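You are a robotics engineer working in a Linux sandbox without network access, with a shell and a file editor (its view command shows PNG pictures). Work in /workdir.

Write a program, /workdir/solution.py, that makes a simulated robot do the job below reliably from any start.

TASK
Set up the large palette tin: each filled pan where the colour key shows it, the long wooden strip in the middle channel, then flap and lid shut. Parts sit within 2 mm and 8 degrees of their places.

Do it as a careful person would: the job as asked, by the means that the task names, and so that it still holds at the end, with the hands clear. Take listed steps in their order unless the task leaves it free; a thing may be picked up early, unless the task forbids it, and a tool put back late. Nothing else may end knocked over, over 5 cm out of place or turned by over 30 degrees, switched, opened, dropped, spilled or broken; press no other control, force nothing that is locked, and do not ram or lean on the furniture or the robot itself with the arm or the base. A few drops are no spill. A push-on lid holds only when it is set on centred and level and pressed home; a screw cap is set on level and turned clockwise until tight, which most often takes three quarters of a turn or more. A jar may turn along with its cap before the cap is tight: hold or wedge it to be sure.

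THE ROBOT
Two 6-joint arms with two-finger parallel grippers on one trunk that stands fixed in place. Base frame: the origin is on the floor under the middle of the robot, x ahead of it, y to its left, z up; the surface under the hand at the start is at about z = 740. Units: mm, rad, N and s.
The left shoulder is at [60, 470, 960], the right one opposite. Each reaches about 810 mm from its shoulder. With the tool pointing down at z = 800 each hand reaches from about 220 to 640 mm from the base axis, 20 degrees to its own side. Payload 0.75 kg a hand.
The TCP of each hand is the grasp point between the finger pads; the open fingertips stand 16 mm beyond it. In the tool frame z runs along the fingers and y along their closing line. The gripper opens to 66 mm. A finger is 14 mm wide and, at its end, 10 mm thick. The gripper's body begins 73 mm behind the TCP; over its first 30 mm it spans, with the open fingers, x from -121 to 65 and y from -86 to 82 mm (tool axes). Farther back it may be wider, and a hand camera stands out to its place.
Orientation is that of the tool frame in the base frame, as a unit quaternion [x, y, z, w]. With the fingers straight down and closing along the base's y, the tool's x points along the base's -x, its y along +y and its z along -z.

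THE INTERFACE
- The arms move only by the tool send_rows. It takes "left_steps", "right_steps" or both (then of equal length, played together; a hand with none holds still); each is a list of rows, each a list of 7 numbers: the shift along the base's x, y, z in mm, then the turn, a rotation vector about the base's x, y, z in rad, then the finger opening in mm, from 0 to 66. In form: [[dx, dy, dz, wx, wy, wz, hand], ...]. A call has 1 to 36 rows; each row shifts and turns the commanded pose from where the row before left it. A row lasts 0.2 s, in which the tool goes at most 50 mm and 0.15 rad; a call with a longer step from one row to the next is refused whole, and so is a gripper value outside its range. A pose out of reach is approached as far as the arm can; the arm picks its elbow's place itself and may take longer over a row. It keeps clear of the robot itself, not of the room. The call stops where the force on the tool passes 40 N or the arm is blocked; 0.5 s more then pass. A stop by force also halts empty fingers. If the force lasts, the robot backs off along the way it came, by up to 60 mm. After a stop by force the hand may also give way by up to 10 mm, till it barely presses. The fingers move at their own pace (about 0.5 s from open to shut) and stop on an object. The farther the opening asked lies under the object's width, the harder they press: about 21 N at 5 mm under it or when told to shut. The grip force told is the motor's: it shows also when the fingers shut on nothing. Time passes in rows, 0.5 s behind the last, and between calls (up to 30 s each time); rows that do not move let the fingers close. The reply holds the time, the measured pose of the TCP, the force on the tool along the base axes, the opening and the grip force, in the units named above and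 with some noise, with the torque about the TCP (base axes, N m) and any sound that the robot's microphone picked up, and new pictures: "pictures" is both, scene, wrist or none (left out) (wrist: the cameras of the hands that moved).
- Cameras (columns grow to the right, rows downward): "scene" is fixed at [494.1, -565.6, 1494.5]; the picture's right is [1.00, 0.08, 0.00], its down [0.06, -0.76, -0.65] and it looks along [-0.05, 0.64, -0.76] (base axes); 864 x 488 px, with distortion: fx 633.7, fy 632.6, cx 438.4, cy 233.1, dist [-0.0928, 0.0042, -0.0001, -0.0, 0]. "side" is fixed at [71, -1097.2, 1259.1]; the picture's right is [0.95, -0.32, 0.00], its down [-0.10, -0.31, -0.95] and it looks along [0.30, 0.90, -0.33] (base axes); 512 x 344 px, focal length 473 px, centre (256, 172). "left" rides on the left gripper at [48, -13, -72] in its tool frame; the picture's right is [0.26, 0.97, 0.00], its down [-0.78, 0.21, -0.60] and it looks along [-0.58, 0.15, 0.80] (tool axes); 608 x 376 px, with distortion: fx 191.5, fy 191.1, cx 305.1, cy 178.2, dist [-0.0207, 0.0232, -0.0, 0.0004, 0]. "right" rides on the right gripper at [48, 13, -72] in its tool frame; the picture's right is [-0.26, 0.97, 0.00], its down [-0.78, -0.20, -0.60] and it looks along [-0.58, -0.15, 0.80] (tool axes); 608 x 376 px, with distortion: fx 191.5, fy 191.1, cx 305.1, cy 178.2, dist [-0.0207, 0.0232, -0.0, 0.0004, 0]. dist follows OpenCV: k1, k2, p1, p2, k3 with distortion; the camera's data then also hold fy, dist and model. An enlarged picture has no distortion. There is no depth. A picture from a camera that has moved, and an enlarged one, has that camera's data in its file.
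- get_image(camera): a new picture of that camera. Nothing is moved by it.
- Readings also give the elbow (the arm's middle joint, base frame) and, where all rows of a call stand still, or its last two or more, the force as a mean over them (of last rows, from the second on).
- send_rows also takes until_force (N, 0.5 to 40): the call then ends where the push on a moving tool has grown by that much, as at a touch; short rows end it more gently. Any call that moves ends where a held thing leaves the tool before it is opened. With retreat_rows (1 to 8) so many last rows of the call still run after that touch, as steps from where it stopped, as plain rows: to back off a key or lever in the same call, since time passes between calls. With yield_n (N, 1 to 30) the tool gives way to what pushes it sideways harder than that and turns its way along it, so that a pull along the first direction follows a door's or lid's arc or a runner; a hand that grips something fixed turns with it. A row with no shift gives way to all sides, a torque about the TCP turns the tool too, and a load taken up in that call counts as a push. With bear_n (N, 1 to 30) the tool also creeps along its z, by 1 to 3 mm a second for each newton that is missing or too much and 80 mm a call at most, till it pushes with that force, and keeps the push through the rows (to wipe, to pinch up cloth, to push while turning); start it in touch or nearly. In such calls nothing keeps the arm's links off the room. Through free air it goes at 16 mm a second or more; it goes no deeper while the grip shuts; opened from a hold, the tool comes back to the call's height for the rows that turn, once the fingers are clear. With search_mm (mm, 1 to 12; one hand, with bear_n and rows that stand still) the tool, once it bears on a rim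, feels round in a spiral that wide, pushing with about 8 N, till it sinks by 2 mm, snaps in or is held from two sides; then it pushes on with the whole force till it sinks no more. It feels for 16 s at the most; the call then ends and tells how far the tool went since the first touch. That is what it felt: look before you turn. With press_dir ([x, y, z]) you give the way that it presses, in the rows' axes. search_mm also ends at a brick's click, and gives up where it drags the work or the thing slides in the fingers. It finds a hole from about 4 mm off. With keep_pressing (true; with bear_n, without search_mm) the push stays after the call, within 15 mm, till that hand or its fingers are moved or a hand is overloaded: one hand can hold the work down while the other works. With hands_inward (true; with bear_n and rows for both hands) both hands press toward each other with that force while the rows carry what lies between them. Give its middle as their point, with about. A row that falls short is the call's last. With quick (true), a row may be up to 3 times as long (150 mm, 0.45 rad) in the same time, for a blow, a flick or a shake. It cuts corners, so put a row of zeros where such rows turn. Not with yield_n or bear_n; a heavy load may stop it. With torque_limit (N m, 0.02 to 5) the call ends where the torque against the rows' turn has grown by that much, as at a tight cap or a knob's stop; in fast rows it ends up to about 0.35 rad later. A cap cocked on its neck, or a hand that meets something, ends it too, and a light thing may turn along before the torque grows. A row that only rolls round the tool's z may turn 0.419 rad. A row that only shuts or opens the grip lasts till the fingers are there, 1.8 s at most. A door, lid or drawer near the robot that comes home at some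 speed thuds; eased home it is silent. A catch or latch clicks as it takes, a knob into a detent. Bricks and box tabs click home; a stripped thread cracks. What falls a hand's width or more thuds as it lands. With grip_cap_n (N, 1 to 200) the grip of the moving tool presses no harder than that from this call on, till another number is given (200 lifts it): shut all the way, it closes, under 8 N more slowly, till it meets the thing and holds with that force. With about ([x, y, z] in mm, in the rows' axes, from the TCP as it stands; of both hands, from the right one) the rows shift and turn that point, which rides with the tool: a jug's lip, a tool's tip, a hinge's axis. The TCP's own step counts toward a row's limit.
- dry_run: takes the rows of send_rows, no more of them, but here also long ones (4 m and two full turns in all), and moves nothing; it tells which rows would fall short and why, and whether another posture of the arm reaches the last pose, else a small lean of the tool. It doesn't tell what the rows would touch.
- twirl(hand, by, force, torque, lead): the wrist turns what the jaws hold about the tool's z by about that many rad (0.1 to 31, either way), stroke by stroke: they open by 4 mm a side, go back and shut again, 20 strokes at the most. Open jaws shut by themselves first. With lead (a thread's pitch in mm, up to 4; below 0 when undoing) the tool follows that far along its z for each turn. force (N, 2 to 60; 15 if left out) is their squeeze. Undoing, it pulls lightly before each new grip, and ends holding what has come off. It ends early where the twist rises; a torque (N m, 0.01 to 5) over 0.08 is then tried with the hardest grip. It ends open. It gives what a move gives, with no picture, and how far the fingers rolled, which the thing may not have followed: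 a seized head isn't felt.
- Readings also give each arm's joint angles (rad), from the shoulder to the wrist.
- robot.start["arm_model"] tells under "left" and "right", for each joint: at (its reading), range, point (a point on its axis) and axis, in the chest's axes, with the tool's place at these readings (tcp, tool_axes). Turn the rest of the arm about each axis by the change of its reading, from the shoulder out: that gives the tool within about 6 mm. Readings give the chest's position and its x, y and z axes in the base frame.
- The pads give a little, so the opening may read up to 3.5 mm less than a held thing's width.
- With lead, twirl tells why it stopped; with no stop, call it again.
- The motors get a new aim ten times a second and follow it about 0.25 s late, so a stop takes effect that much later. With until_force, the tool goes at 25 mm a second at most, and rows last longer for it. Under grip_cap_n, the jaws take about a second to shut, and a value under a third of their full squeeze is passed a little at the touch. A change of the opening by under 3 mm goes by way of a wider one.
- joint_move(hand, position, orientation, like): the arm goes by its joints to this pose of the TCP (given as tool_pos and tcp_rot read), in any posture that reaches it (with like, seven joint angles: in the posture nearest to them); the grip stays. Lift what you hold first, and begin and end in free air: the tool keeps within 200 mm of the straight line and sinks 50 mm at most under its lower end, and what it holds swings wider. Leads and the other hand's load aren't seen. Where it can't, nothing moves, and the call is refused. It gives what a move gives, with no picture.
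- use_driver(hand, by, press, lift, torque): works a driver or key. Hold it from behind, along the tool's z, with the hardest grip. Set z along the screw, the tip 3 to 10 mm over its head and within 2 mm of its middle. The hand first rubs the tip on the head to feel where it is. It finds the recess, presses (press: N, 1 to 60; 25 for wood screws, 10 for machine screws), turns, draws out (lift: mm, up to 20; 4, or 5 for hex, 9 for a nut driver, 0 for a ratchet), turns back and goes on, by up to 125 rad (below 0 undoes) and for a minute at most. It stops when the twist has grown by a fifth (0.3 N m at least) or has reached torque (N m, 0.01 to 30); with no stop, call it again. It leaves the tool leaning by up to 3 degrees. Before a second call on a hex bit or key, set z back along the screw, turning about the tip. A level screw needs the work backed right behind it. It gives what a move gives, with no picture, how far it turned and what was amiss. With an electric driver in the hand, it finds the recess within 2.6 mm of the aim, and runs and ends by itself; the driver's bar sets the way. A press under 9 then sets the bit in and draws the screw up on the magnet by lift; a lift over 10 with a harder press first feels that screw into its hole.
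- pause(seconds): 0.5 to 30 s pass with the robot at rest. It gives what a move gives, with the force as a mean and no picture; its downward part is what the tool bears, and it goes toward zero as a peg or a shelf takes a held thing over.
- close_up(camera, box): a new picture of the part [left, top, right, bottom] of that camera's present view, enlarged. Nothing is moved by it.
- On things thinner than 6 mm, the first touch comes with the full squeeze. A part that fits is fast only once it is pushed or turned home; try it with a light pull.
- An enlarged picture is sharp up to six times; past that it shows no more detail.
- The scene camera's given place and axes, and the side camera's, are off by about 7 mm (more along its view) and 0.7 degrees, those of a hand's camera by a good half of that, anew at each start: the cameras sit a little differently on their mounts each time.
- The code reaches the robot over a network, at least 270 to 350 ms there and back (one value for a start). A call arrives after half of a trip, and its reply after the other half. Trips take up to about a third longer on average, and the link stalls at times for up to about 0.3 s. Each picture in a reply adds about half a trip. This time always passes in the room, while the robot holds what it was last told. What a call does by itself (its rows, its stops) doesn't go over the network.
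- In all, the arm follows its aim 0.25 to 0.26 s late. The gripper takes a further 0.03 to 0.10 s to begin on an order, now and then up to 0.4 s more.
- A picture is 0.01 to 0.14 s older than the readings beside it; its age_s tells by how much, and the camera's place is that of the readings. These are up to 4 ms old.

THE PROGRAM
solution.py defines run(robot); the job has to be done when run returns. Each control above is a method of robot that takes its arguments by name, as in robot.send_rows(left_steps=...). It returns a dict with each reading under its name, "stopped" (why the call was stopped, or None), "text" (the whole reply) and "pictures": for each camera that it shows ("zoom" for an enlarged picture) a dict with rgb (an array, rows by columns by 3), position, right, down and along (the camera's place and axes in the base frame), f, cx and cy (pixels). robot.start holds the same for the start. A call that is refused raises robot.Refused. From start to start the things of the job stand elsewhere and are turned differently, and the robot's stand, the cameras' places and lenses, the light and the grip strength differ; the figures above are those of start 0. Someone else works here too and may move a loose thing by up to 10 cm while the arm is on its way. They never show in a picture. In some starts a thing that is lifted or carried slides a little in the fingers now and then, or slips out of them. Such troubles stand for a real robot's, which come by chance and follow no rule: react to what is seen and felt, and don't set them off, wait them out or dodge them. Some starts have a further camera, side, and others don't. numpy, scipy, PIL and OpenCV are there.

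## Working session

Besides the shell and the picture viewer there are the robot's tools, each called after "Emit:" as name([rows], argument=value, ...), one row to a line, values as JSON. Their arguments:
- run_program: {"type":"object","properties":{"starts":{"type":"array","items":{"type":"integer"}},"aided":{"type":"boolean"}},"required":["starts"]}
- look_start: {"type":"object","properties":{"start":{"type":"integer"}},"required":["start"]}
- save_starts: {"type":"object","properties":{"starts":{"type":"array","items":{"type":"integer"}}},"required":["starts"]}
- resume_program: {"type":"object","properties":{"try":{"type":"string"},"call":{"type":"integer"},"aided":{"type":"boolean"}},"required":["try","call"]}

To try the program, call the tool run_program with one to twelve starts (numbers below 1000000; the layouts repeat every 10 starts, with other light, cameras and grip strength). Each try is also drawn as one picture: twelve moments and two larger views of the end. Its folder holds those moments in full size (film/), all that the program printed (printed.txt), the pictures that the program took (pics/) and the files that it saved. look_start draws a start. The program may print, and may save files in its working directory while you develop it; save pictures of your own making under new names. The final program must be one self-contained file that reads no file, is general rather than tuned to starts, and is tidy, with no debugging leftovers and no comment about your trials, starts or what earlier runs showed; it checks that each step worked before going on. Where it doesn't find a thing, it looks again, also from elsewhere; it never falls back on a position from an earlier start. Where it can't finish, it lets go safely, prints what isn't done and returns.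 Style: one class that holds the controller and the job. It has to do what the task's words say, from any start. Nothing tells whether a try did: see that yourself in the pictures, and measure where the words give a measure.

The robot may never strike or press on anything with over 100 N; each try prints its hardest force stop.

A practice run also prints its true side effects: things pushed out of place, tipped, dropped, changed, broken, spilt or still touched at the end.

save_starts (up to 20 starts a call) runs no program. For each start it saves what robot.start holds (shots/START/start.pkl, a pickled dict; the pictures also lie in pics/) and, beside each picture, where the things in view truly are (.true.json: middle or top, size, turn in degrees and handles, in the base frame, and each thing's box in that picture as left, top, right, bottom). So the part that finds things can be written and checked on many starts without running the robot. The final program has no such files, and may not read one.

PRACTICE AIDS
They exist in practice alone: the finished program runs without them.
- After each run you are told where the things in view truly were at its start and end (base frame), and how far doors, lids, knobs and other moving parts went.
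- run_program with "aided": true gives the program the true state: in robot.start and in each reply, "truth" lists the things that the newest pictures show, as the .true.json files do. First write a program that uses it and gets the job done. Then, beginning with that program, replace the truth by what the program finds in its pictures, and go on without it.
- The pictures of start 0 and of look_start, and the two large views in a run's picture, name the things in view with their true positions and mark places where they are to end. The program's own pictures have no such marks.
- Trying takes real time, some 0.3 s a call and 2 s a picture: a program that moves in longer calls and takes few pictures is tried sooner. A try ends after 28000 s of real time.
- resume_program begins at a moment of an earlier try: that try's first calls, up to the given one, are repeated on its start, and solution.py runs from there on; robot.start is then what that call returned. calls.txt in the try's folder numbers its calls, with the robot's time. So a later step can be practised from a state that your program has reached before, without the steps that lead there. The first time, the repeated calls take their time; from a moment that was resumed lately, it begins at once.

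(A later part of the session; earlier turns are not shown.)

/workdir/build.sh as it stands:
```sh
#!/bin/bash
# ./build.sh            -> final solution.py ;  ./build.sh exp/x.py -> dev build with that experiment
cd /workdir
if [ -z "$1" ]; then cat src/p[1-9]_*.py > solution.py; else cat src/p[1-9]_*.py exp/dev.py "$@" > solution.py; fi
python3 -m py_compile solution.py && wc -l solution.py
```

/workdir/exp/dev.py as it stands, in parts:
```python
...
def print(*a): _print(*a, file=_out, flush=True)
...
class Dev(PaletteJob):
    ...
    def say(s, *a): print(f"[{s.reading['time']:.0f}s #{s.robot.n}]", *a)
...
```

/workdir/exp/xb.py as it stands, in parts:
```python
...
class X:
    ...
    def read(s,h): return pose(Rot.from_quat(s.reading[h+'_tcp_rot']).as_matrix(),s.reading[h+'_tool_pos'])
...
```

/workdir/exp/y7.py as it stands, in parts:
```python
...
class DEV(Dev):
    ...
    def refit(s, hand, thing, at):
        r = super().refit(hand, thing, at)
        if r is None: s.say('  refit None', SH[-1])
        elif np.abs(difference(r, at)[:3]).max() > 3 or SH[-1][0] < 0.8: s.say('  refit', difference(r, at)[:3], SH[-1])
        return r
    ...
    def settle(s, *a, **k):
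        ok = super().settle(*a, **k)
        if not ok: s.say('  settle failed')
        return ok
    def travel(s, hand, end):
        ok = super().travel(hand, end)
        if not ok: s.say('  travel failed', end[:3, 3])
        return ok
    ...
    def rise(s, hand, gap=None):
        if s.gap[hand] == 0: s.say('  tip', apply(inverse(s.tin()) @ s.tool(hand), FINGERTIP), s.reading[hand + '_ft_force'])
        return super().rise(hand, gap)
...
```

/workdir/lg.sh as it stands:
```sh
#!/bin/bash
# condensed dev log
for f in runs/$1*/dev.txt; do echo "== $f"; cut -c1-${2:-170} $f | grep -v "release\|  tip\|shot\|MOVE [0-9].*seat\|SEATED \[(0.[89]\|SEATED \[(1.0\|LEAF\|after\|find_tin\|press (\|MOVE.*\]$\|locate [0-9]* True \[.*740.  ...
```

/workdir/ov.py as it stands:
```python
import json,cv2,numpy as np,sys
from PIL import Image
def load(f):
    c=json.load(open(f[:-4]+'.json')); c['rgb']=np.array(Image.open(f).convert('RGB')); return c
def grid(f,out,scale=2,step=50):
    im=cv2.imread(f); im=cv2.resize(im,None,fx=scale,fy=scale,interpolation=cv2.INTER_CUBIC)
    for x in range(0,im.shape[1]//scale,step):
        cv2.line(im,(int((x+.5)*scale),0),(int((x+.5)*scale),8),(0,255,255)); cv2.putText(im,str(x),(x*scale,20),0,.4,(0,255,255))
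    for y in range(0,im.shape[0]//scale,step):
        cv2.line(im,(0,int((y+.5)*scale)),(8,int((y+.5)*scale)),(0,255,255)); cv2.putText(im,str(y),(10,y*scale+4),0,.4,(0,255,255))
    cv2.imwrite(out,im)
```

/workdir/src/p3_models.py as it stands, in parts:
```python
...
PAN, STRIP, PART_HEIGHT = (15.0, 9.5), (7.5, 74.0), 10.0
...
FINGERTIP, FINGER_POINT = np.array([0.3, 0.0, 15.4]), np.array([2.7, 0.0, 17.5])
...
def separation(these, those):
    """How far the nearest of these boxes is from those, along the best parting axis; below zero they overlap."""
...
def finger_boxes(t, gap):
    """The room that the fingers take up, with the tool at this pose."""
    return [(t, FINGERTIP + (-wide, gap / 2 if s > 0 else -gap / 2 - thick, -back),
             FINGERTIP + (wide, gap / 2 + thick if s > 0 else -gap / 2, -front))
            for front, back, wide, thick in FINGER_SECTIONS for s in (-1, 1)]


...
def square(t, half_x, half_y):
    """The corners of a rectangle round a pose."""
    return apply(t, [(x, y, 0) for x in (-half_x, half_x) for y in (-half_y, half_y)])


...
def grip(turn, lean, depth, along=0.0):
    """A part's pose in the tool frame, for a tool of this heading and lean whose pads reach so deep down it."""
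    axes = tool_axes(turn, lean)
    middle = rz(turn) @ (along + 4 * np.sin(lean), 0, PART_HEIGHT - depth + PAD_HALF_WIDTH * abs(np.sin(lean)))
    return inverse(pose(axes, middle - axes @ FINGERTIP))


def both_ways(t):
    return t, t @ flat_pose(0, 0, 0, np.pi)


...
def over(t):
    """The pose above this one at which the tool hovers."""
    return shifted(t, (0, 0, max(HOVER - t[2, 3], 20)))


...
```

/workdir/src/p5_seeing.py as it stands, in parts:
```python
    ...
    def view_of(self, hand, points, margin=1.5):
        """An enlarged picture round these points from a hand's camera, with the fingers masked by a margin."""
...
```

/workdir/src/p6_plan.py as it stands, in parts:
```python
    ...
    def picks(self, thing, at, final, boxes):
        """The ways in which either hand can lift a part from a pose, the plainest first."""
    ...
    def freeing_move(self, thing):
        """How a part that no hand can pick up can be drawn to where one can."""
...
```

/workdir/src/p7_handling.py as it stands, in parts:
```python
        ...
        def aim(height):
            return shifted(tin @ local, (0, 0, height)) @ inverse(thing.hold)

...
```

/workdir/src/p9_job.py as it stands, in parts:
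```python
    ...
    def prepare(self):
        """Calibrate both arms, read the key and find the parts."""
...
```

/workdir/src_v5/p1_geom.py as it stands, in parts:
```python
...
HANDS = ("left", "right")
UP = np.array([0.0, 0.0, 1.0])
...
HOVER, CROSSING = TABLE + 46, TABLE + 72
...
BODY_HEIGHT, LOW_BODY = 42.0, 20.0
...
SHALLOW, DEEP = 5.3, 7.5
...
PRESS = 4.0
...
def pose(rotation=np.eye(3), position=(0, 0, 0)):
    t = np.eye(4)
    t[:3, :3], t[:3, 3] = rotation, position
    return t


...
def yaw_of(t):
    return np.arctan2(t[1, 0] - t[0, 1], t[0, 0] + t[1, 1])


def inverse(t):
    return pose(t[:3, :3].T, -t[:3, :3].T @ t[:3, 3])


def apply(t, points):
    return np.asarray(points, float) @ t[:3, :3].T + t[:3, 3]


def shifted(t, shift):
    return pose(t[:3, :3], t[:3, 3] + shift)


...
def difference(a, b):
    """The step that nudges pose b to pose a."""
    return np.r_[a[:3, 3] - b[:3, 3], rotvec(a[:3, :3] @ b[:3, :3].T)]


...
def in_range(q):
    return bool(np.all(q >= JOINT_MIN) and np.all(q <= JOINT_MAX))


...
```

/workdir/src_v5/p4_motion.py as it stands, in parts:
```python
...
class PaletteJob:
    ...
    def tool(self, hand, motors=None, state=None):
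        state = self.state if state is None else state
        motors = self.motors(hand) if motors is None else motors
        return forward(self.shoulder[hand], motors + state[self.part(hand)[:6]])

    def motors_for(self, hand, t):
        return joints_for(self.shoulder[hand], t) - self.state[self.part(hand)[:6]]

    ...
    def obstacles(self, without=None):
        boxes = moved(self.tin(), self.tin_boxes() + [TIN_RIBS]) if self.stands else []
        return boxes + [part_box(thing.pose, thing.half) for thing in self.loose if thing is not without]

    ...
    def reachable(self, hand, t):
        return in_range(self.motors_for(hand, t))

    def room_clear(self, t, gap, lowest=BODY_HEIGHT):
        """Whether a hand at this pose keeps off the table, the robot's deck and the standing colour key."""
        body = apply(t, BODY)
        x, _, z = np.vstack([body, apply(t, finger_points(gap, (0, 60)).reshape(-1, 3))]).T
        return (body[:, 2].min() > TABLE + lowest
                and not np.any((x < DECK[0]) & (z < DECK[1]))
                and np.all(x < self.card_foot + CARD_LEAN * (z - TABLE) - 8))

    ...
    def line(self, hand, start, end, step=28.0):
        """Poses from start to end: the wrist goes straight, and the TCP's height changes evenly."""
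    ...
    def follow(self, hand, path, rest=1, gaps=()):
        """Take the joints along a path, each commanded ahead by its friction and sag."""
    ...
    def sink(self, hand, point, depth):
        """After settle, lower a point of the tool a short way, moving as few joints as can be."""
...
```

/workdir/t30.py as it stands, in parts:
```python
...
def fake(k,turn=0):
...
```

```bash
cd /workdir && for k in 47 40 43 45; do ./lg.sh 027_start$k 150 | grep -v "SURVEY\|  hold \[" ; done
```

```text
== runs/027_start47/dev.txt
[8s #4]   NEW STAND [428.   -5.6   0.5] 0
[155s #67]   tin not seen (0.54, 130)
[672s #300]   locate 6 True SEATED [(0.66, 215)]
[764s #337]   NEW STAND [421.5 -11.7   0.8] [ 0.3 -1.7]
[764s #337]   see_leaf flap 85 (0.96, 274)
[888s #383]   pick failed 41.7
[1021s #430]   see_leaf flap 0 (0.97, 276)
[1209s #511] MOVE strip [495.6 121.9 740. ] left w 15.0 lean -7 x 29 gap 27.0 c 1.2 seat
[1217s #513]   refit [ 0.3  1.3 -0. ] (0.74, 122)
[1264s #533]   locate strip True [0.3 2.1 2.6] [ 2.5 -1.7 -0. ] [(0.86, 317)]
[1264s #533] DRAG strip [421.6  -9.6 744.9] ('right', 0, 0.25) c 0.2 [-0.7 -9.3  0. ]
[1325s #556]   locate 6 True SEATED [(0.7, 229)]
[1325s #556] ALL_SIT True
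[1368s #571]   NEW STAND [421.3  -9.7  -0.1] [-0.2  2.2]
[1368s #571]   see_leaf flap 84 (0.96, 277)
  ~ call 578 ['heard: thud']
[1393s #581]   see_leaf flap 180 (0.96, 282)
[1399s #584]   NEW STAND [422.8  -5.5   0.3] [1.1 4.2]
  !! call 588 send_rows stopped in row 17 (right hand): the held thing left the tool; the commanded pose is now the measured one time: 1410.7 | left_t
[1425s #595]   see_leaf lid 0 (1.0, 123)
[1461s #609]   see_leaf lid 91 (1.0, 121)
  ~ call 616 ['heard: click']
The tin is filled and shut.
[1514s #629] DONE
== runs/027_start40/dev.txt
[8s #4]   NEW STAND [411.5 -59.4   0.9] 0
[160s #69]   locate 1 True [1.9 0.4 2.5] [ -0.3 -10.    0.4] [(0.97, 317)]
[160s #69] DRAG 1 [403.6  -7.2 744.8] ('right', 2, 0.12) c 0.1 [-8.4 -0.9  0. ]
[341s #148]   refit None (1.0, 328)
[341s #148]   pick failed 30.7
[350s #152]   locate 0 False False [(0.0, 0)]
[837s #370]   locate 6 True SEATED [(0.73, 241)]
[858s #377]   reach_down failed 5.3
[865s #380]   see_leaf flap 0 (0.96, 273)
[908s #396]   NEW STAND [427.1 -49.9   3. ] [-0.9 -0.8]
[908s #396]   see_leaf flap 85 (0.97, 279)
[1118s #478]   see_leaf flap 0 (0.96, 271)
[1261s #543] MOVE strip [436.2  69.7 740. ] left w 15.0 lean -14 x 37 gap 27.0 c 1.7 seat
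[1273s #546]   refit [ 1.4 -1.7 -0.2] (0.73, 131)
[1379s #591]   locate 6 True SEATED [(0.75, 246)]
[1379s #591] ALL_SIT True
[1418s #605]   NEW STAND [427.5 -48.8   0.9] [-0.3  0.8]
[1418s #605]   see_leaf flap 85 (0.97, 278)
  ~ call 613 ['heard: thud']
[1448s #616]   see_leaf flap 180 (0.97, 284)
[1458s #620]   NEW STAND [428.5 -54.1   0.8] [ 0.8 -4.9]
[1482s #629]   see_leaf lid 92 (1.0, 125)
  ~ call 637 ['heard: click']
The tin is filled and shut.
[1534s #650] DONE
== runs/027_start43/dev.txt
[7s #4]   NEW STAND [ 431.8 -104.6   -0.2] 0
[650s #287]   locate 8 True [373.    5.6 745.6] [(0.76, 250)]
[664s #290]   refit [ 2.2  2.8 -1.1] (0.67, 102)
[726s #313]   refit [0.6 1.  0.3] (0.74, 122)
[821s #352]   locate 6 True SEATED [(0.69, 227)]
[875s #370]   locate 13 True [374.    5.3 745.1] [(0.76, 248)]
[889s #373]   refit [ 2.   2.4 -1.1] (0.72, 101)
[899s #377]   pick failed 23.3
[899s #377]   PUT ASIDE False
[982s #410]   reach_down failed 7.6
[989s #413]   see_leaf flap 0 (0.96, 271)
[1031s #428]   NEW STAND [ 448.7 -111.     4.1] [ 1.3 -4. ]
[1031s #428]   see_leaf flap 85 (0.97, 285)
[1159s #478]   see_leaf flap 0 (0.97, 276)
[1222s #505]   refit [5.7 0.6 0.1] (0.77, 125)
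[1222s #505]   pick failed 27.1
[1232s #509]   locate strip True [550.3   8.4 740. ] [(0.88, 374)]
[1276s #527]   locate strip True [355.2   7.1 740. ] [(0.8, 338)]
[1276s #527] MOVE strip [355.2   7.1 740. ] right w 15.0 lean 0 x 30 gap 27.0 c 1.1 seat
[1290s #530]   refit [ 1.9 -0.5  0.1] (0.72, 125)
[1341s #554]   locate strip True [-0.1  2.   2.5] [ 1.8 -1.7  0.3] [(0.87, 337)]
[1341s #554] DRAG strip [ 449.1 -107.6  744.8] ('right', 0, 0) c 0.0 [ 0.3 -8.3  0. ]
[1404s #580]   locate 6 True SEATED [(0.64, 209)]
[1404s #580] ALL_SIT True
[1440s #593]   NEW STAND [ 449.7 -107.3    1.7] [0.  1.7]
[1440s #593]   see_leaf flap 85 (0.96, 273)
  ~ call 598 ['heard: thud']
[1464s #603]   NEW STAND [ 448.3 -101.8    2.1] [-1.1  5.6]
[1464s #603]   see_leaf flap 180 (0.96, 278)
[1498s #616]   NEW STAND [ 449.1 -103.6    0.2] [-0.4 -1.7]
[1498s #616]   see_leaf lid 92 (1.0, 120)
  ~ call 623 ['heard: click']
The tin is filled and shut.
[1543s #635] DONE
== runs/027_start45/dev.txt
[7s #4]   NEW STAND [425.1   3.6  -6.6] 0
[714s #305]   refit [1.1 1.9 0.2] (0.78, 128)
[763s #328]   locate 6 True SEATED [(0.6, 198)]
[902s #378]   NEW STAND [432.8  -4.5  -2.8] [ 0.9 -2.8]
[902s #378]   see_leaf flap 84 (0.97, 276)
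[971s #405]   pick failed 42.1
[996s #412]   pick failed 41.9
[1020s #419]   pick failed 30.9
[1161s #472]   see_leaf flap 0 (0.96, 273)
[1219s #496] MOVE strip [536.9 178.  740. ] left w 15.0 lean -7 x 40 gap 27.0 c 1.4 seat
[1300s #527]   locate 6 True SEATED [(0.65, 212)]
[1300s #527] ALL_SIT True
[1345s #542]   NEW STAND [434.   -1.9  -4.7] [0.7 3.2]
[1345s #542]   see_leaf flap 86 (0.96, 275)
  ~ call 549 ['heard: thud']
[1371s #552]   see_leaf flap 180 (0.97, 278)
[1405s #565]   NEW STAND [433.3  -2.4  -6.3] [-1.  -1.5]
[1405s #565]   see_leaf lid 91 (1.0, 120)
  ~ call 573 ['heard: click']
The tin is filled and shut.
[1452s #584] DONE
```

```bash
cd /workdir && sed -i 's/SH\[-1\])$/SH[-1:])/; s/or SH\[-1\]\[0\] < 0.8/or SH[-1][0] < 0.8/' exp/y7.py && grep -n "SH\[" exp/y7.py; sed -n '/\[726s/,/\[976s/p' runs/027_start44/dev.txt | cut -c1-200; cat t46.py; ls runs/027_start44 runs/027_start44/pics | head -150 | tr '\n' ' '; grep -h DRAG runs/0*/dev.txt | grep "740. " | cut -c1-120; grep -l "DRAG.*740\. " runs/0*/dev.txt
```

```text
25:        if r is None: s.say('  refit None', SH[-1:])
26:        elif np.abs(difference(r, at)[:3]).max() > 3 or SH[-1][0] < 0.8: s.say('  refit', difference(r, at)[:3], SH[-1:])
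75:        s.say('  locate', thing.place, r, 'SEATED' if thing.place in s.seated else r and (d6(s.off_seat(thing)) if s.in_tin(thing.pose) else thing.pose[:3, 3]), SH[-1:])
[726s #301]   locate 5 True SEATED [(1.0, 303)]
[726s #301] DRAG 1 [ 592.6 -146.8  740. ] ('right', 0, 0.4) c 0.6 [-27.7 -11.5   0. ]
[726s #301]   press ('right', 0, 0.4) 4.0
[742s #306]   tip [ 148.3 -111.2   13.4] [10.1, 5.9, -0.7]
[753s #311]   locate 1 True [ 571.5 -155.7  740. ] [(0.82, 268)]
[753s #311] MOVE 1 [ 571.5 -155.7  740. ] right w 19.0 lean 14 x 3 gap 25.0 c 2.9 seat
[787s #326]   release [-0.2 -0.4 10.5] [-0.1  0.  -0. ]
[798s #332]   locate 1 True SEATED [(1.0, 328)]
[798s #332] DRAG 6 [606.2  -8.  740. ] ('right', 2, 0.8) c 6.1 [ 17.2 -41.6   0. ]
[798s #332]   press ('right', 2, 0.8) 4.0
[816s #337]   tip [199.6   2.1   7.3] [10.7, 8.3, -6.0]
[825s #342]   locate 6 True [607.6 -10.8 740. ] [(0.8, 260)]
[825s #342] DRAG 6 [607.6 -10.8 740. ] ('right', 2, 0.8) c 6.3 [  0. -90.   0.]
[825s #342]   press ('right', 2, 0.8) 4.0
[842s #346]   tip [183.5 -49.1   8.9] [9.2, 4.9, -6.5]
[852s #351]   locate 6 False False [(0.0, 0)]
[852s #351]   find_tin right
[902s #370] SURVEY 2 ['strip', 6] foot 642.0 dt [False, 4]
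[902s #370] DRAG 6 [608.1 -10.6 740. ] ('right', 2, 0.8) c 6.5 [  0. -65.   0.]
[902s #370]   press ('right', 2, 0.8) 4.0
[928s #376]   tip [184.6 -25.5   5.5] [9.6, 4.9, -6.2]
[937s #381]   locate 6 True [172.2  92.4   4.8] [ -4.3   4.6 -89.5] [(0.47, 115)]
[955s #387] LEAF right c 0.0 {'side': -1, 'radius': 70, 'flip': 1, 'roll': 1, 'axis': [0.0, 0.69, -0.72], 'cost': 0.0, 'name': ('flap', True, -1, 70)} [3.6 1.5 2.3] 56.6 F 0.5
[961s #388]    after 56.4 0.0
[961s #389]    shot [(None, [419.0, -52.0, 748.0], -91.0)]
[976s #394]   NEW STAND [424.1 -47.5  -1. ] [-1.3  2.1]
from off import *
run=sys.argv[1]; ns=list(map(int,sys.argv[2:]))
job,L=openrun(run); ims=[]
for l in L:
    if l['n'] in ns:
        v=getview(job,l,0,True); im=bgr(v); cv2.putText(im,str(l['n']),(5,20),0,.7,(0,255,255),2); ims.append(im)
        print(l['n'],[ (t['centre'],t.get('yaw')) for t in l['truth'] if 'strip' in t['name'] or 'wood' in t['name']])
tile(ims,2)
runs/027_start44: calls.txt dev.txt film film.png log.pkl pics printed.txt solution.py  runs/027_start44/pics: 000_left.json 000_left.png 000_right.json 000_right.png 000_scene.json 000_scene.png 000_side.json 000_side.png 005_zoom.json 005_zoom.png 006_zoom.json 006_zoom.png 009_zoom.json 009_zoom.png 011_zoom.json 011_zoom.png 015_zoom.json 015_zoom.png 017_zoom.json 017_zoom.png 020_zoom.json 020_zoom.png 024_zoom.json 024_zoom.png 025_zoom.json 025_zoom.png 028_zoom.json 028_zoom.png 031_zoom.json 031_zoom.png 034_zoom.json 034_zoom.png 036_zoom.json 036_zoom.png 039_zoom.json 039_zoom.png 041_zoom.json 041_zoom.png 044_zoom.json 044_zoom.png 047_zoom.json 047_zoom.png 049_zoom.json 049_zoom.png 052_zoom.json 052_zoom.png 055_zoom.json 055_zoom.png 059_zoom.json 059_zoom.png 062_zoom.json 062_zoom.png 064_zoom.json 064_zoom.png 067_zoom.json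 067_zoom.png 069_zoom.json 069_zoom.png 077_zoom.json 077_zoom.png 078_zoom.json 078_zoom.png 082_zoom.json 082_zoom.png 083_zoom.json 083_zoom.png 087_zoom.json 087_zoom.png 088_zoom.json 088_zoom.png 094_zoom.json 094_zoom.png 096_zoom.json 096_zoom.png 100_zoom.json 100_zoom.png 102_zoom.json 102_zoom.png 105_zoom.json 105_zoom.png 107_zoom.json 107_zoom.png 110_zoom.json 110_zoom.png 112_zoom.json 112_zoom.png 114_zoom.json 114_zoom.png 117_zoom.json 117_zoom.png 120_zoom.json 120_zoom.png 123_zoom.json 123_zoom.png 125_zoom.json 125_zoom.png 127_zoom.json 127_zoom.png 131_zoom.json 131_zoom.png 139_zoom.json 139_zoom.png 140_zoom.json 140_zoom.png 143_zoom.json 143_zoom.png 145_zoom.json 145_zoom.png 150_zoom.json 150_zoom.png 153_zoom.json 153_zoom.png 156_zoom.json 156_zoom.png 163_zoom.json 163_zoom.png 164_zoom.json 164_zoom.png 168_zoom.json 168_zoom.png 169_zoom.json 169_zoom.png 174_zoom.json 174_zoom.png 176_zoom.json 176_zoom.png 180_zoom.json 180_zoom.png 187_zoom.json 187_zoom.png 188_zoom.json 188_zoom.png 193_zoom.json 193_zoom.png 194_zoom.json 194_zoom.png 200_zoom.json 200_zoom.png 202_zoom.json [1140s #499] DRAG 6 [579.8   6.4 740. ] ('left', 15, 0.7) c 5.5 [-46.  46.   0.]
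[1156s #481] DRAG strip [545.    7.8 740. ] ('left', 14, 0.55) c 1.4 [-21.2  21.2   0. ]
[628s #270] DRAG 1 [ 592.  -145.2  740. ] ('right', 1, 0.4) c 0.6 [-21.2 -21.2   0. ]
[699s #300] DRAG 6 [604.2  -5.7 740. ] ('right', 2, 0.8) c 6.1 [ 17.2 -41.6   0. ]
[722s #309] DRAG 6 [607.6 -10.3 740. ] ('right', 2, 0.8) c 6.3 [  0. -90.   0.]
[748s #318] DRAG 6 [606.3 -35.4 740. ] ('right', 2, 0.7) c 5.3 [ 17.2 -41.6   0. ]
[989s #403] DRAG 1 [ 534.8 -154.6  740. ] ('right', 4, 0.12) c 0.1 [  0. -30.   0.]
[1087s #441] DRAG 9 [582.4  10.8 740. ] ('left', 3, 0.7) c 5.5 [-31.8  31.8   0. ]
[738s #334] DRAG 6 [579.5   4.7 740. ] ('left', 15, 0.7) c 5.5 [-46.  46.   0.]
[979s #409] DRAG 9 [582.7  12.2 740. ] ('left', 3, 0.7) c 5.4 [-41.6  17.2   0. ]
[726s #301] DRAG 1 [ 592.6 -146.8  740. ] ('right', 0, 0.4) c 0.6 [-27.7 -11.5   0. ]
[798s #332] DRAG 6 [606.2  -8.  740. ] ('right', 2, 0.8) c 6.1 [ 17.2 -41.6   0. ]
[825s #342] DRAG 6 [607.6 -10.8 740. ] ('right', 2, 0.8) c 6.3 [  0. -90.   0.]
[902s #370] DRAG 6 [608.1 -10.6 740. ] ('right', 2, 0.8) c 6.5 [  0. -65.   0.]
runs/023_start12/dev.txt
runs/025_start23/dev.txt
runs/025_start24/dev.txt
runs/025_start28/dev.txt
runs/026_start32/dev.txt
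runs/026_start38/dev.txt
runs/027_start44/dev.txt
```

View /workdir/runs/027_start44/film.png

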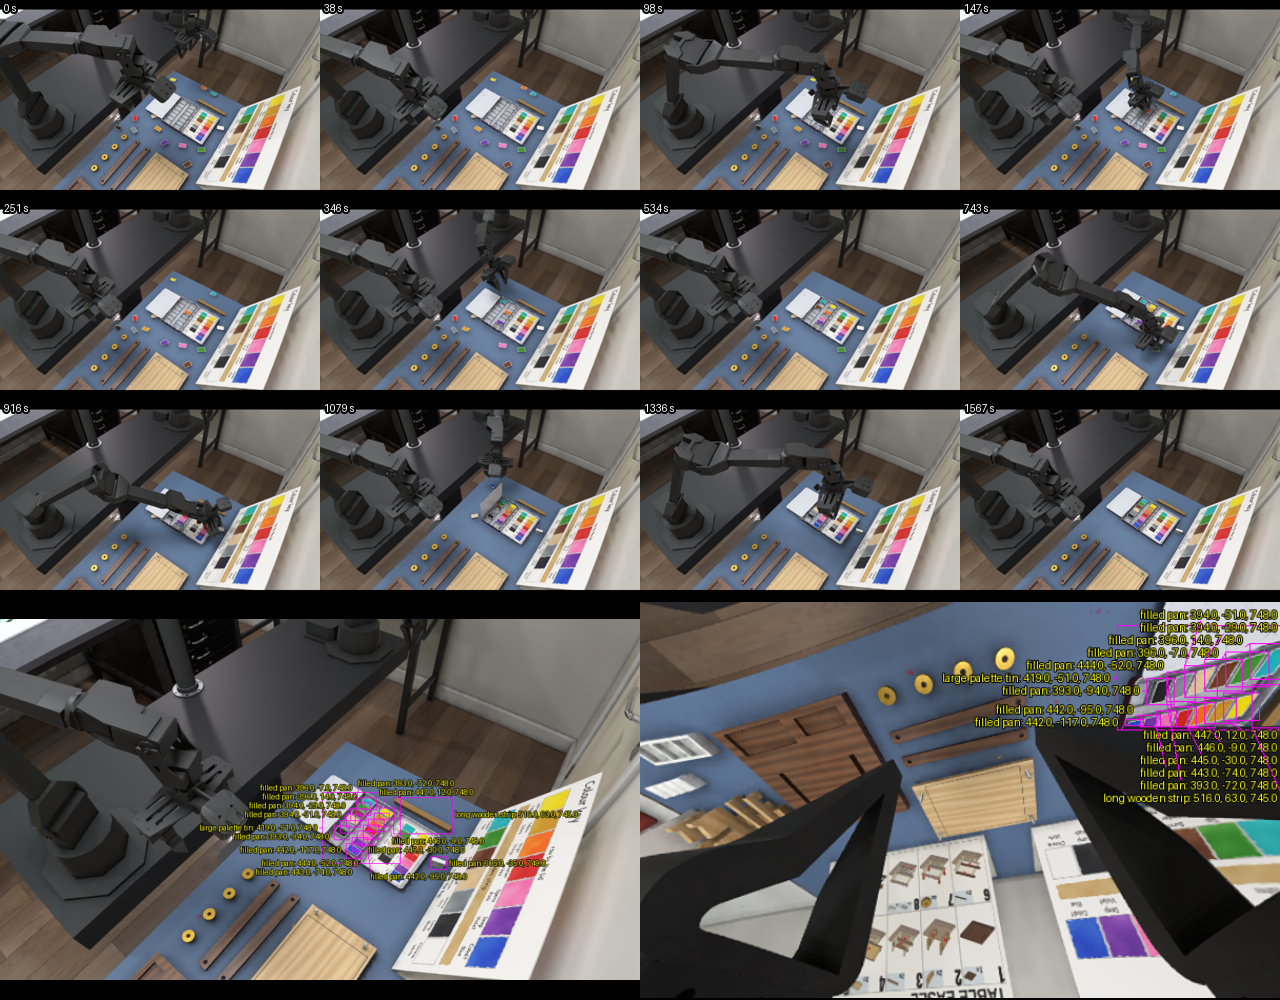

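```bash
cd /workdir && cat off.py | head -40; python3 - <<'E'
import pickle
L=pickle.load(open('runs/027_start44/log.pkl','rb'))['log']
for l in L:
    if 325<l['n']<385: print(l['n'],l['hand'],[ (t['centre'],t.get('yaw'),t.get('size')) for t in l['truth'] if 'pan' in t['name'] and t['centre'][0]>590])
E
python3 t46.py 027_start44 340 342 349 351 379 381 >/dev/null; sed -n '/\[699s/,/\[800s/p' runs/025_start24/dev.txt | cut -c1-200
```

```text
# offline harness: rebuild views of a dev run
import pickle,glob,json,sys,os
src=''.join(open(f).read() for f in sorted(glob.glob('/workdir/src/p[1-9]_*.py')))
exec(src)
from ov import load
np.set_printoptions(precision=2,suppress=True,linewidth=170)
def openrun(d):
    d=d if '/' in d else glob.glob('/workdir/runs/'+d+'*')[0]
    R=pickle.load(open(d+'/log.pkl','rb')); F=sorted(glob.glob(d+'/pics/*zoom.png'),key=lambda f:int(os.path.basename(f).split('_')[0]))
    F=[f for f in F if json.load(open(f[:-3]+'json'))['position'][2]<1200]
    job=PaletteJob.__new__(PaletteJob); job.shoulder=R['shoulder']; job.nominal_mount=R['mount']; job.state=R['state']; job.doubt=R['doubt']; job.key=R['key']
    job.loose=[]; job.seated={}; job.angle={n:0. for n in LEAVES}; job.held={h:None for h in HANDS}; job.sightings=[]; job.attempts=Counter(); job.card_foot=R['foot']
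    job.ground=R['ground'].astype(float); job.bare=R['bare']; job.R=R
    for l,f in zip(R['log'],F): l['file']=f
    return job,R['log']
def getview(job,l,margin=1.5,own=False):
    if own: job.state=l['state']
    v=make_view(load(l['file']),job.camera(l['hand'],l['motors'])); v.hand,v.motors=l['hand'],l['motors']; job.angle=dict(l['angle'])
    job.seated={k:SimpleNamespace(half=STRIP if k=='strip' else PAN,place=k,seat=SEATS[k]) for k in l['seated']}
    if margin:
        for backs in ((0,50),(50,80)):
            for f in finger_points(l['gap'],backs): cover(v,apply(job.tool(v.hand,v.motors),f),margin)
    return v
def at_of(l,z=740):
    p=l['points']; c=p.mean(0); d=p[2]-p[0]
    return flat_pose(c[0],c[1],z,np.arctan2(d[1],d[0]))
def bgr(v,scale=1): return cv2.resize(v.rgb[...,::-1].astype(np.uint8),None,fx=scale,fy=scale,interpolation=cv2.INTER_CUBIC)
def dots(im,v,P,scale=1,col=(0,255,0),r=12):
    P=P[:,0] if P.ndim==3 else P
    for u in project(v,P):
        if abs(u).max()<3000: cv2.circle(im,tuple(int(round(x)) for x in ((u+.5)*scale-.5)*16),r,col,-1,cv2.LINE_AA,4)
    return im
def tile(ims,cols,out='/workdir/my/m.png'):
    h=max(i.shape[0] for i in ims); w=max(i.shape[1] for i in ims)
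    W=np.zeros((h*((len(ims)+cols-1)//cols),w*cols,3),np.uint8)
    for k,i in enumerate(ims): W[k//cols*h:k//cols*h+i.shape[0],k%cols*w:k%cols*w+i.shape[1]]=i
    cv2.imwrite(out,W)
def truth(k):
    T={}
    for f in glob.glob(f'/workdir/shots/{k%10}/pics/*.true.json'):
330 right [([602.0, -16.0, 745.0], -67.0, [19.0, 30.0, 10.0])]
332 right [([602.0, -16.0, 745.0], -67.0, [19.0, 30.0, 10.0])]
340 right [([602.0, -17.0, 745.0], -67.0, [19.0, 30.0, 10.0])]
342 right [([602.0, -17.0, 745.0], -67.0, [19.0, 30.0, 10.0])]
349 right [([605.0, -19.0, 745.0], -73.0, [19.0, 30.0, 10.0])]
351 right [([605.0, -19.0, 745.0], -73.0, [19.0, 30.0, 10.0])]
353 right [([605.0, -19.0, 745.0], -73.0, [19.0, 30.0, 10.0])]
355 right [([605.0, -19.0, 745.0], -73.0, [19.0, 30.0, 10.0])]
357 right [([605.0, -19.0, 745.0], -73.0, [19.0, 30.0, 10.0])]
359 right [([605.0, -19.0, 745.0], -73.0, [19.0, 30.0, 10.0])]
361 right [([605.0, -19.0, 745.0], -73.0, [19.0, 30.0, 10.0])]
364 left [([605.0, -19.0, 745.0], -73.0, [19.0, 30.0, 10.0])]
366 left [([605.0, -19.0, 745.0], -73.0, [19.0, 30.0, 10.0])]
368 left [([605.0, -19.0, 745.0], -73.0, [19.0, 30.0, 10.0])]
370 left [([605.0, -19.0, 745.0], -73.0, [19.0, 30.0, 10.0])]
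379 right [([605.0, -35.0, 749.0], -77.0, [19.0, 30.0, 10.0])]
381 right [([605.0, -35.0, 749.0], -77.0, [19.0, 30.0, 10.0])]
383 right [([605.0, -35.0, 749.0], -77.0, [19.0, 30.0, 10.0])]
[699s #300]   locate 1 True SEATED [(0.96, 316)]
[699s #300] DRAG 6 [604.2  -5.7 740. ] ('right', 2, 0.8) c 6.1 [ 17.2 -41.6   0. ]
[699s #300]   press ('right', 2, 0.8) 4.0
[714s #304]   tip [198.5   4.2   7.3] [10.0, 8.8, -5.6]
[722s #309]   locate 6 True [607.6 -10.3 740. ] [(0.72, 235)]
[722s #309] DRAG 6 [607.6 -10.3 740. ] ('right', 2, 0.8) c 6.3 [  0. -90.   0.]
[722s #309]   press ('right', 2, 0.8) 4.0
[738s #313]   tip [184.5 -47.4   8.4] [9.2, 5.7, -6.4]
[748s #318]   locate 6 True [606.3 -35.4 740. ] [(0.75, 174)]
[748s #318] DRAG 6 [606.3 -35.4 740. ] ('right', 2, 0.7) c 5.3 [ 17.2 -41.6   0. ]
[748s #318]   press ('right', 2, 0.7) 4.0
[768s #323]   tip [200.7 -18.9  15. ] [10.2, 8.8, -1.7]
[776s #328]   locate 6 True [622.3 -72.  740. ] [(0.64, 209)]
[776s #328] MOVE 6 [622.3 -72.  740. ] right w 19.0 lean 32 gap 31.0 c 4.7 [326.  72.]
[806s #337]   hold [ 3.3 -0.5 -1.7] [-0.6  0.1 -0.2]
[823s #345]   locate 6 True [325.1  67.6 740. ] [(0.65, 214)]
[823s #345] MOVE 6 [325.1  67.6 740. ] right w 19.0 lean 14 gap 31.0 c 2.0 seat
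[846s #354]   hold [-1.1 -0.2 -0.4] [ -0.4 -14.1  -0.4]
[852s #358]   hold [ 1.4  0.1 -1.6] [-0.3 13.7  0.3]
[864s #364]   hold [-1.6  0.3 -0.9] [ 1.7 -9.7  0.7]
[873s #369]   hold [ 3.6 -0.8 -2. ] [-0.1  8.  -0.3]
[880s #373]   hold [ 0.3  0.5 -0.4] [  0.  -18.1   0.2]
[889s #378]   hold [ 0.3 -0.8 -0.6] [-1.8 17.4 -0.7]
[892s #379]   release [ 0.4 -1.7  6.1] [-2.  17.4 -0.7]
[903s #385]   locate 6 True SEATED [(0.55, 182)]
[920s #391] LEAF right c 0.0 {'side': -1, 'radius': 70, 'flip': 1, 'roll': 1, 'axis': [0.0, 0.69, -0.72], 'cost': 0.0, 'name': ('flap', True, -1, 70)} [4.7 0.7 1.9] 55.8
[926s #393]    shot [(None, [420.0, -52.0, 748.0], -92.0)]
[938s #397]   NEW STAND [424.7 -47.8  -1.2] [-0.8  1.3]
[938s #397]   see_leaf flap 88 (0.96, 273)
[938s #398]    shot [(None, [420.0, -52.0, 748.0], -92.0)]
[938s #398]   find_tin right
[996s #422] SURVEY 2 [13, 3] foot 642.0 dt [8, 2]
[996s #422] MOVE 13 [291.4 -30.9 740. ] left w 19.0 lean 20 gap 31.0 c 2.6 [294.  72.]
[1026s #432]   hold [ 1.   0.  -0.5] [ 0.4 -0.7 -0.2]
[1043s #440]   locate 13 True [293.3  71.2 740. ] [(0.85, 280)]
[1043s #440] MOVE 3 [ 337.9 -129.7  740. ] right w 19.0 lean 20 gap 31.0 c 3.9 [342.  88.]
[1077s #449]   hold [ 0.5 -0.1 -1.1] [-0.1  0.1 -0.2]
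[1102s #459]   locate 3 True [343.1  87.1 740. ] [(0.87, 286)]
[1114s #462] LEAF right c 0.2 {'side': -1, 'radius': 70, 'flip': 1, 'roll': 1, 'axis': [0.0, 0.55, -0.84], 'cost': 0.0, 'name': ('flap', np.False_, -1, 70)} [ 1.8 -0.2  0.7] 55.6
[1119s #464]    shot [(None, [420.0, -51.0, 748.0], -92.0)]
[1130s #468]   see_leaf flap 0 (0.97, 278)
[1130s #469]    shot [(None, [420.0, -51.0, 748.0], -92.0)]
[1130s #469] MOVE 13 [293.3  71.2 740. ] right w 30.0 lean 7 gap 42.0 c 2.0 seat
[1153s #478]   hold [ 0.   2.9 -1. ] [ 0.8  0.1 -0.7]
[1171s #486]   release [-1.4 -0.5 12.1] [-0.6  0.3 -0.1]
[1185s #492]   locate 13 True SEATED [(1.0, 328)]
[1185s #492] MOVE 3 [343.1  87.1 740. ] right w 19.0 lean 26 gap 31.0 c 2.2 seat
[1207s #502]   hold [ 2.7 -0.2 -2. ] [-1.  -1.1 -0.1]
[1215s #506]   release [ 0.3 -0.5  5.9] [ 0.4  0.5 -0.1]
[1227s #512]   locate 3 True SEATED [(0.99, 325)]
[1227s #512]   find_tin right
[1311s #547] SURVEY 2 ['strip', None] foot 638.0 dt [False, False]
[1311s #547] MOVE strip [515.1  69.8 740. ] left w 15.0 lean -20 gap 27.0 c 2.2 seat
[1320s #549]   refit [-4.  -0.2  0.3] (0.89, 163)
[1343s #558]   hold [ 0.1 -2.8  0.3] [-0.7  1.5  0.1]
[1357s #565]   release [-0.3 -0.3 10.3] [-0.1  0.1 -0. ]
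[1371s #571]   locate strip True SEATED [(0.61, 192)]
[1397s #580]   locate 6 True SEATED [(0.65, 213)]
[1409s #584]   locate strip True SEATED [(0.62, 199)]
[1409s #584] ALL_SIT True
[1409s #585]    shot [(None, [420.0, -51.0, 748.0], -92.0)]
[1429s #591] LEAF left c 0.1 {'side': 1, 'radius': 70, 'flip': 1, 'roll': 1, 'axis': [0.0, -0.69, -0.72], 'cost': 0.0, 'name': ('flap', True, 1, 70)} [ 0.2 -0.2  0.4] 55.9
[1435s #593]    shot [(None, [421.0, -54.0, 748.0], -91.0)]
[1449s #598]   NEW STAND [425.7 -48.1   0.1] [ 0.8 -2.9]
[1449s #598]   see_leaf flap 84 (0.94, 269)
[1449s #599]    shot [(None, [421.0, -54.0, 748.0], -91.0)]
[1457s #602] LEAF left c 0.0 {'side': 1, 'radius': 70, 'flip': -1, 'roll': 1, 'axis': [0.0, -0.55, -0.84], 'cost': 0.0, 'name': ('flap', np.False_, 1, 70)} [ 0.3  0.7 -1.4] 56.2
[1463s #604]    shot [(None, [421.0, -60.0, 748.0], -91.0)]
[1473s #608]   NEW STAND [425.9 -53.8  -0.4] [ 0.6 -6.3]
[1473s #608]   see_leaf flap 180 (0.95, 279)
[1473s #609]    shot [(None, [421.0, -60.0, 748.0], -91.0)]
[1498s #617] LEAF right c 0.4 {'side': -1, 'radius': 80, 'heading': 3.14, 'first': 0.3, 'last': 1.15, 'lean': 0, 'cost': 0.4, 'name': ('lid', True, -1, 80)} [-1.   0.6 -0.4] 1.1
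[1503s #619]    shot [(None, [421.0, -61.0, 748.0], -91.0)]
[1514s #623]   see_leaf lid 92 (0.99, 118)
[1514s #624]    shot [(None, [421.0, -61.0, 748.0], -91.0)]
[1527s #628] LEAF left c 0.0 {'side': 1, 'radius': 70, 'flip': 1, 'roll': 1, 'axis': [0.0, -0.55, -0.84], 'cost': 0.0, 'name': ('lid', np.False_, 1, 70)} [ 0.5  0.9 -2.3] 56.2
[1532s #630]    shot [(None, [421.0, -61.0, 748.0], -91.0)]
  ~ call 631 ['heard: click']
[1550s #638]   see_leaf lid 180 (0.51, 48)
[1550s #639]    shot [(None, [421.0, -61.0, 748.0], -91.0)]
[1550s #639]   press ('right', 0, 0) 4.0
[1568s #645]   tip [-24.9  -0.6  24.7] [-1.0, -2.2, 11.3]
The tin is filled and shut.
[1579s #651]    shot [(None, [421.0, -61.0, 748.0], -91.0)]
[1579s #651] DONE
```

View /workdir/my/m.png

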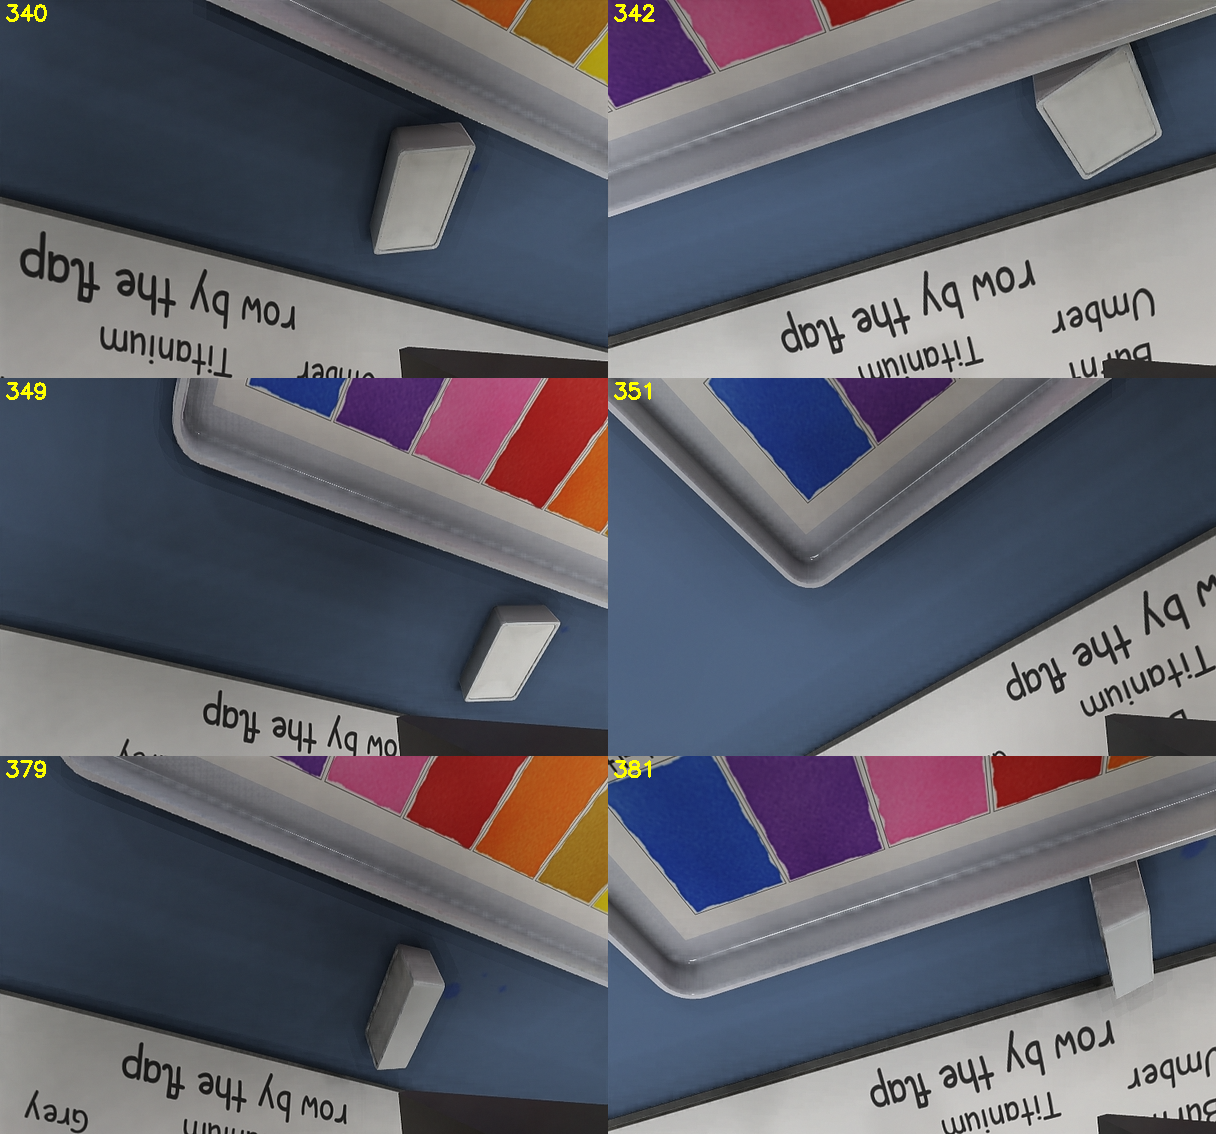

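```bash
cd /workdir && cat > t52.py <<'E'
exec(open('t30.py').read().split("if __name__")[0])
for k in map(int,sys.argv[1:]):
    job=fake(k)
    job.card_foot={3:660,8:634,4:642}.get(k,626)
    for t in list(job.loose):
        if t.half!=PAN or t.pose[0,3]<550: continue
        al=job.loose; job.loose=[x for x in al if x is t or x.half==STRIP]
        boxes=job.obstacles(without=t)
        n=len(list(job.picks(t,t.pose,False,boxes)))
        if n<3:
            print(k,t.pose[:2,3],np.degrees(yaw_of(t.pose)).round(),'picks',n,'tin',job.state[24:])
            for hand in HANDS:
              for turn,width in ((0,19),(np.pi/2,30)):
                for src in both_ways(t.pose):
                  for mis in (0,10,-10,20,-20,30,-30):
                    row=''
                    for lean in (20,26,32,38,43,48,53):
                        T=src@inverse(grip(turn+np.radians(mis),np.radians(lean),DEEP)); q=job.motors_for(hand,T); gap=width+10+abs(mis)*.25
                        if not in_range(q): row+=' reach'
                        elif not job.reachable(hand,shifted(T,(0,0,CROSSING-T[2,3]))): row+=' reacU'
                        elif not job.room_clear(T,gap,LOW_BODY): row+=' room '
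                        else: row+=' %5.1f'%min(separation(finger_boxes(shifted(T,(0,0,z)),gap),boxes) for z in (0,14,30))
                    if row.count('reac')<7: print('  ',hand,width,mis,row)
        job.loose=al
E
python3 t52.py 0 1 2 3 4 5 6 7 8 9; ls exp; grep -l "pickle.load" exp/*
```

```text
2 [586.   7.] 98.0 picks 0 tin [ 424.   -168.      0.02]
   left 19 20  reach reach reach reach  17.5  17.7 room 
   left 19 30  reach reach reach  20.0  13.2  13.4 reach
   left 30 -30  reach reach reach reach   7.0   7.0 room 
   right 30 20  reach reach reach reach reach   5.4 room 
   right 30 30  reach reach reach reach   8.6 reach reach
4 [ 587. -153.] 36.0 picks 0 tin [420. -55.   0.]
   right 19 0   -7.1  -7.1  -7.1 reach reach reach reacU
   right 19 10   -8.5  -8.8  -8.9  -8.8 reach  -8.6 room 
   right 19 -10   -8.4  -8.4  -8.4 reach reach reach reacU
   right 19 20   -6.6  -6.9  -6.9  -6.9  -6.8  -6.6 room 
   right 19 -20   -7.4  -8.0  -8.5  -9.0 reach  -9.7 room 
   right 19 30   -3.7  -4.0  -4.0  -3.9  -3.8  -3.6 room 
   right 19 -30   -3.4  -4.2  -4.9  -5.6  -6.2  -6.8 room 
   right 30 -30  reach room  room  room  room  reach reach
   right 30 20  reach   5.8   4.4   2.8   1.3 reach reach
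   right 30 30    2.9   1.6   0.3  -1.2  -2.6  -4.0 room 
4 [602. -16.] 23.0 picks 0 tin [420. -55.   0.]
   right 19 0  reach reach reach reach  -5.0  -5.8 room 
   right 19 10  reach reach reach reach  -4.0 reach reach
   right 19 20  reach reach reach reach  -4.3 reach reach
   right 19 30  reach reach reach reach  -6.5  -7.0 room 
8 [583.  13.] 172.0 picks 0 tin [427.   -39.    -1.52]
   left 19 -10  reach reach reach reach   7.7   5.4 room 
   left 19 -20  reach reach reach  11.6   8.6   5.4 reach
   left 19 -30  reach reach reach  11.6   8.6 reach reach
   left 30 30  reach reach reach reach  19.0  18.8 room 
   right 19 30  reach reach reach reach reach reach room 
   right 30 -20  reach reach reach reach reach reach room 
   right 30 -30  reach reach reach reach  12.5   9.9 reach
8 [599. -68.] -6.0 picks 1 tin [427.   -39.    -1.52]
   right 19 10  reach reach reach  43.3  38.1  32.4 room 
   right 19 20  reach reach  49.6  44.0  38.7  32.7 room 
   right 19 30  reach  53.0  48.2  42.6  37.5 reach reach
   right 30 -10  reach reach reach room  room  room  room 
   right 30 -20  reach reach  29.0  27.1  25.2  22.8 room 
   right 30 -30  reach reach  30.9  26.6  22.6  19.6 room 
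9 [587. -19.] 89.0 picks 0 tin [412.   -53.    -0.02]
   right 19 -20  reach reach reach reach  -5.5  -5.5 room 
   right 19 -30  reach reach reach  -6.5  -6.4  -6.3 room 
   right 30 10  reach reach reach reach reach reach room 
   right 30 20  reach reach reach  -5.8  -6.4  -7.0 room 
   right 30 30  reach reach reach -10.0 -10.3 -10.6 reach
dev.py
x1.py
x2.py
xb.py
y1.py
y2.py
y3.py
y4.py
y5.py
y6.py
y7.py
y8.py
```

```bash
cd /workdir && cat > exp/z1.py <<'E'


class DEV(DEV):
    def pan(s):
        return [(t['centre'], t.get('yaw')) for t in s.robot.now or [] if 'pan' in t['name'] and t['centre'][0] > 575 and abs(t['centre'][1] + 20) < 70]
    def snap(s, hand, thing, tag):
        s.view_of(hand, square(s.tool(hand) @ pose(position=FINGERTIP), 35, 35), margin=0)
        s.robot.close_up(camera='scene', box=[520, 200, 640, 280])
        s.say(tag, 'tip', apply(s.tool(hand), FINGERTIP), 'aim', apply(s.aim[hand], FINGERTIP), s.reading[hand + '_ft_force'], s.pan())
    def experiment(s):
        s.prepare()
        thing = min(s.loose, key=lambda t: np.hypot(*(t.pose[:2, 3] - (605, -10))))
        move = s.freeing_move(thing); hand = move.hand
        s.say(thing.pose[:3, 3], move.name, (move.last - move.first)[:3, 3])
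        s.gap[hand] = 0
        s.travel(hand, over(move.first))
        r = s.refit(hand, thing, thing.pose); s.say('refit', r is not None and difference(r, thing.pose)[:3])
        s.snap(hand, thing, 'hover')
        first, last = shifted(move.first, -PRESS * UP), shifted(move.last, -PRESS * UP)
        s.settle(hand, shifted(first, (0, 0, 10)), FINGERTIP, (2, 2)); s.snap(hand, thing, 'settled')
        for k in range(4):
            s.sink(hand, FINGERTIP, 2.5); s.snap(hand, thing, 'sunk')
        P = s.line(hand, first, last, 3.75)
        for k in range(0, 12, 3):
            s.follow(hand, [s.motors_for(hand, t) for t in P[k:k + 3]], 2); s.snap(hand, thing, 'drag')
        s.rise(hand, 50)
E
./build.sh exp/y7.py exp/z1.py
```

```text
2251 solution.py
```

Emit:
run_program(starts=[44], aided=true)

```text
start 44: the program ran to its end; ended at 160 s after 83 calls; force stops 0; side effects: none; picture: runs/028_start44/film.png
truly, at the start (base frame, mm): large palette tin middle [420.0, -55.0, 748.0], turned -90.0 degrees; filled pan middle [270.0, 103.0, 745.0], turned 103.0 degrees; filled pan middle [385.0, -179.0, 745.0], turned -88.0 degrees; filled pan middle [430.0, 148.0, 745.0], turned 91.0 degrees; filled pan middle [269.0, -198.0, 745.0], turned -144.0 degrees; filled pan middle [514.0, -182.0, 745.0], turned -64.0 degrees; filled pan middle [447.0, -216.0, 745.0], turned 159.0 degrees; filled pan middle [488.0, 142.0, 745.0], turned 94.0 degrees; filled pan middle [587.0, -153.0, 745.0], turned -54.0 degrees; filled pan middle [573.0, -238.0, 745.0], turned -27.0 degrees; filled pan middle [333.0, -135.0, 745.0], turned 144.0 degrees; filled pan middle [306.0, -246.0, 745.0], turned 72.0 degrees; filled pan middle [243.0, -279.0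, 745.0], turned 98.0 degrees; filled pan middle [602.0, -16.0, 745.0], turned -67.0 degrees; long wooden strip middle [516.0, 63.0, 745.0], turned 0.0 degrees; large tin flap middle [323.0, -55.0, 757.0], turned to 180.0 degrees (shut 0.0, open 180.0)
truly, at the end (base frame, mm): large palette tin middle [420.0, -55.0, 748.0], turned -90.0 degrees; filled pan middle [270.0, 103.0, 745.0], turned 103.0 degrees; filled pan middle [385.0, -179.0, 745.0], turned -88.0 degrees; filled pan middle [430.0, 148.0, 745.0], turned 91.0 degrees; filled pan middle [269.0, -198.0, 745.0], turned -144.0 degrees; filled pan middle [514.0, -182.0, 745.0], turned -64.0 degrees; filled pan middle [447.0, -216.0, 745.0], turned 159.0 degrees; filled pan middle [488.0, 142.0, 745.0], turned 94.0 degrees; filled pan middle [587.0, -153.0, 745.0], turned -54.0 degrees; filled pan middle [573.0, -238.0, 745.0], turned -27.0 degrees; filled pan middle [333.0, -135.0, 745.0], turned 144.0 degrees; filled pan middle [306.0, -246.0, 745.0], turned 72.0 degrees; filled pan middle [243.0, -279.0, 745.0], turned 98.0 degrees; filled pan middle [602.0, -17.0, 745.0], turned -67.0 degrees; long wooden strip middle [516.0, 63.0, 745.0], turned 0.0 degrees; large tin lid middle [526.0, -55.0, 749.0], turned to 180.0 degrees (shut 0.0, open 180.0)
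truly, parts that move: large tin flap turns from 0 (shut) to 180 (open) degrees: 180 at the start, 180 to 180 on the way, 180 at the end; large tin lid turns from 0 (shut) to 180 (open) degrees: 180 at the start, 180 to 180 on the way, 180 at the end
```

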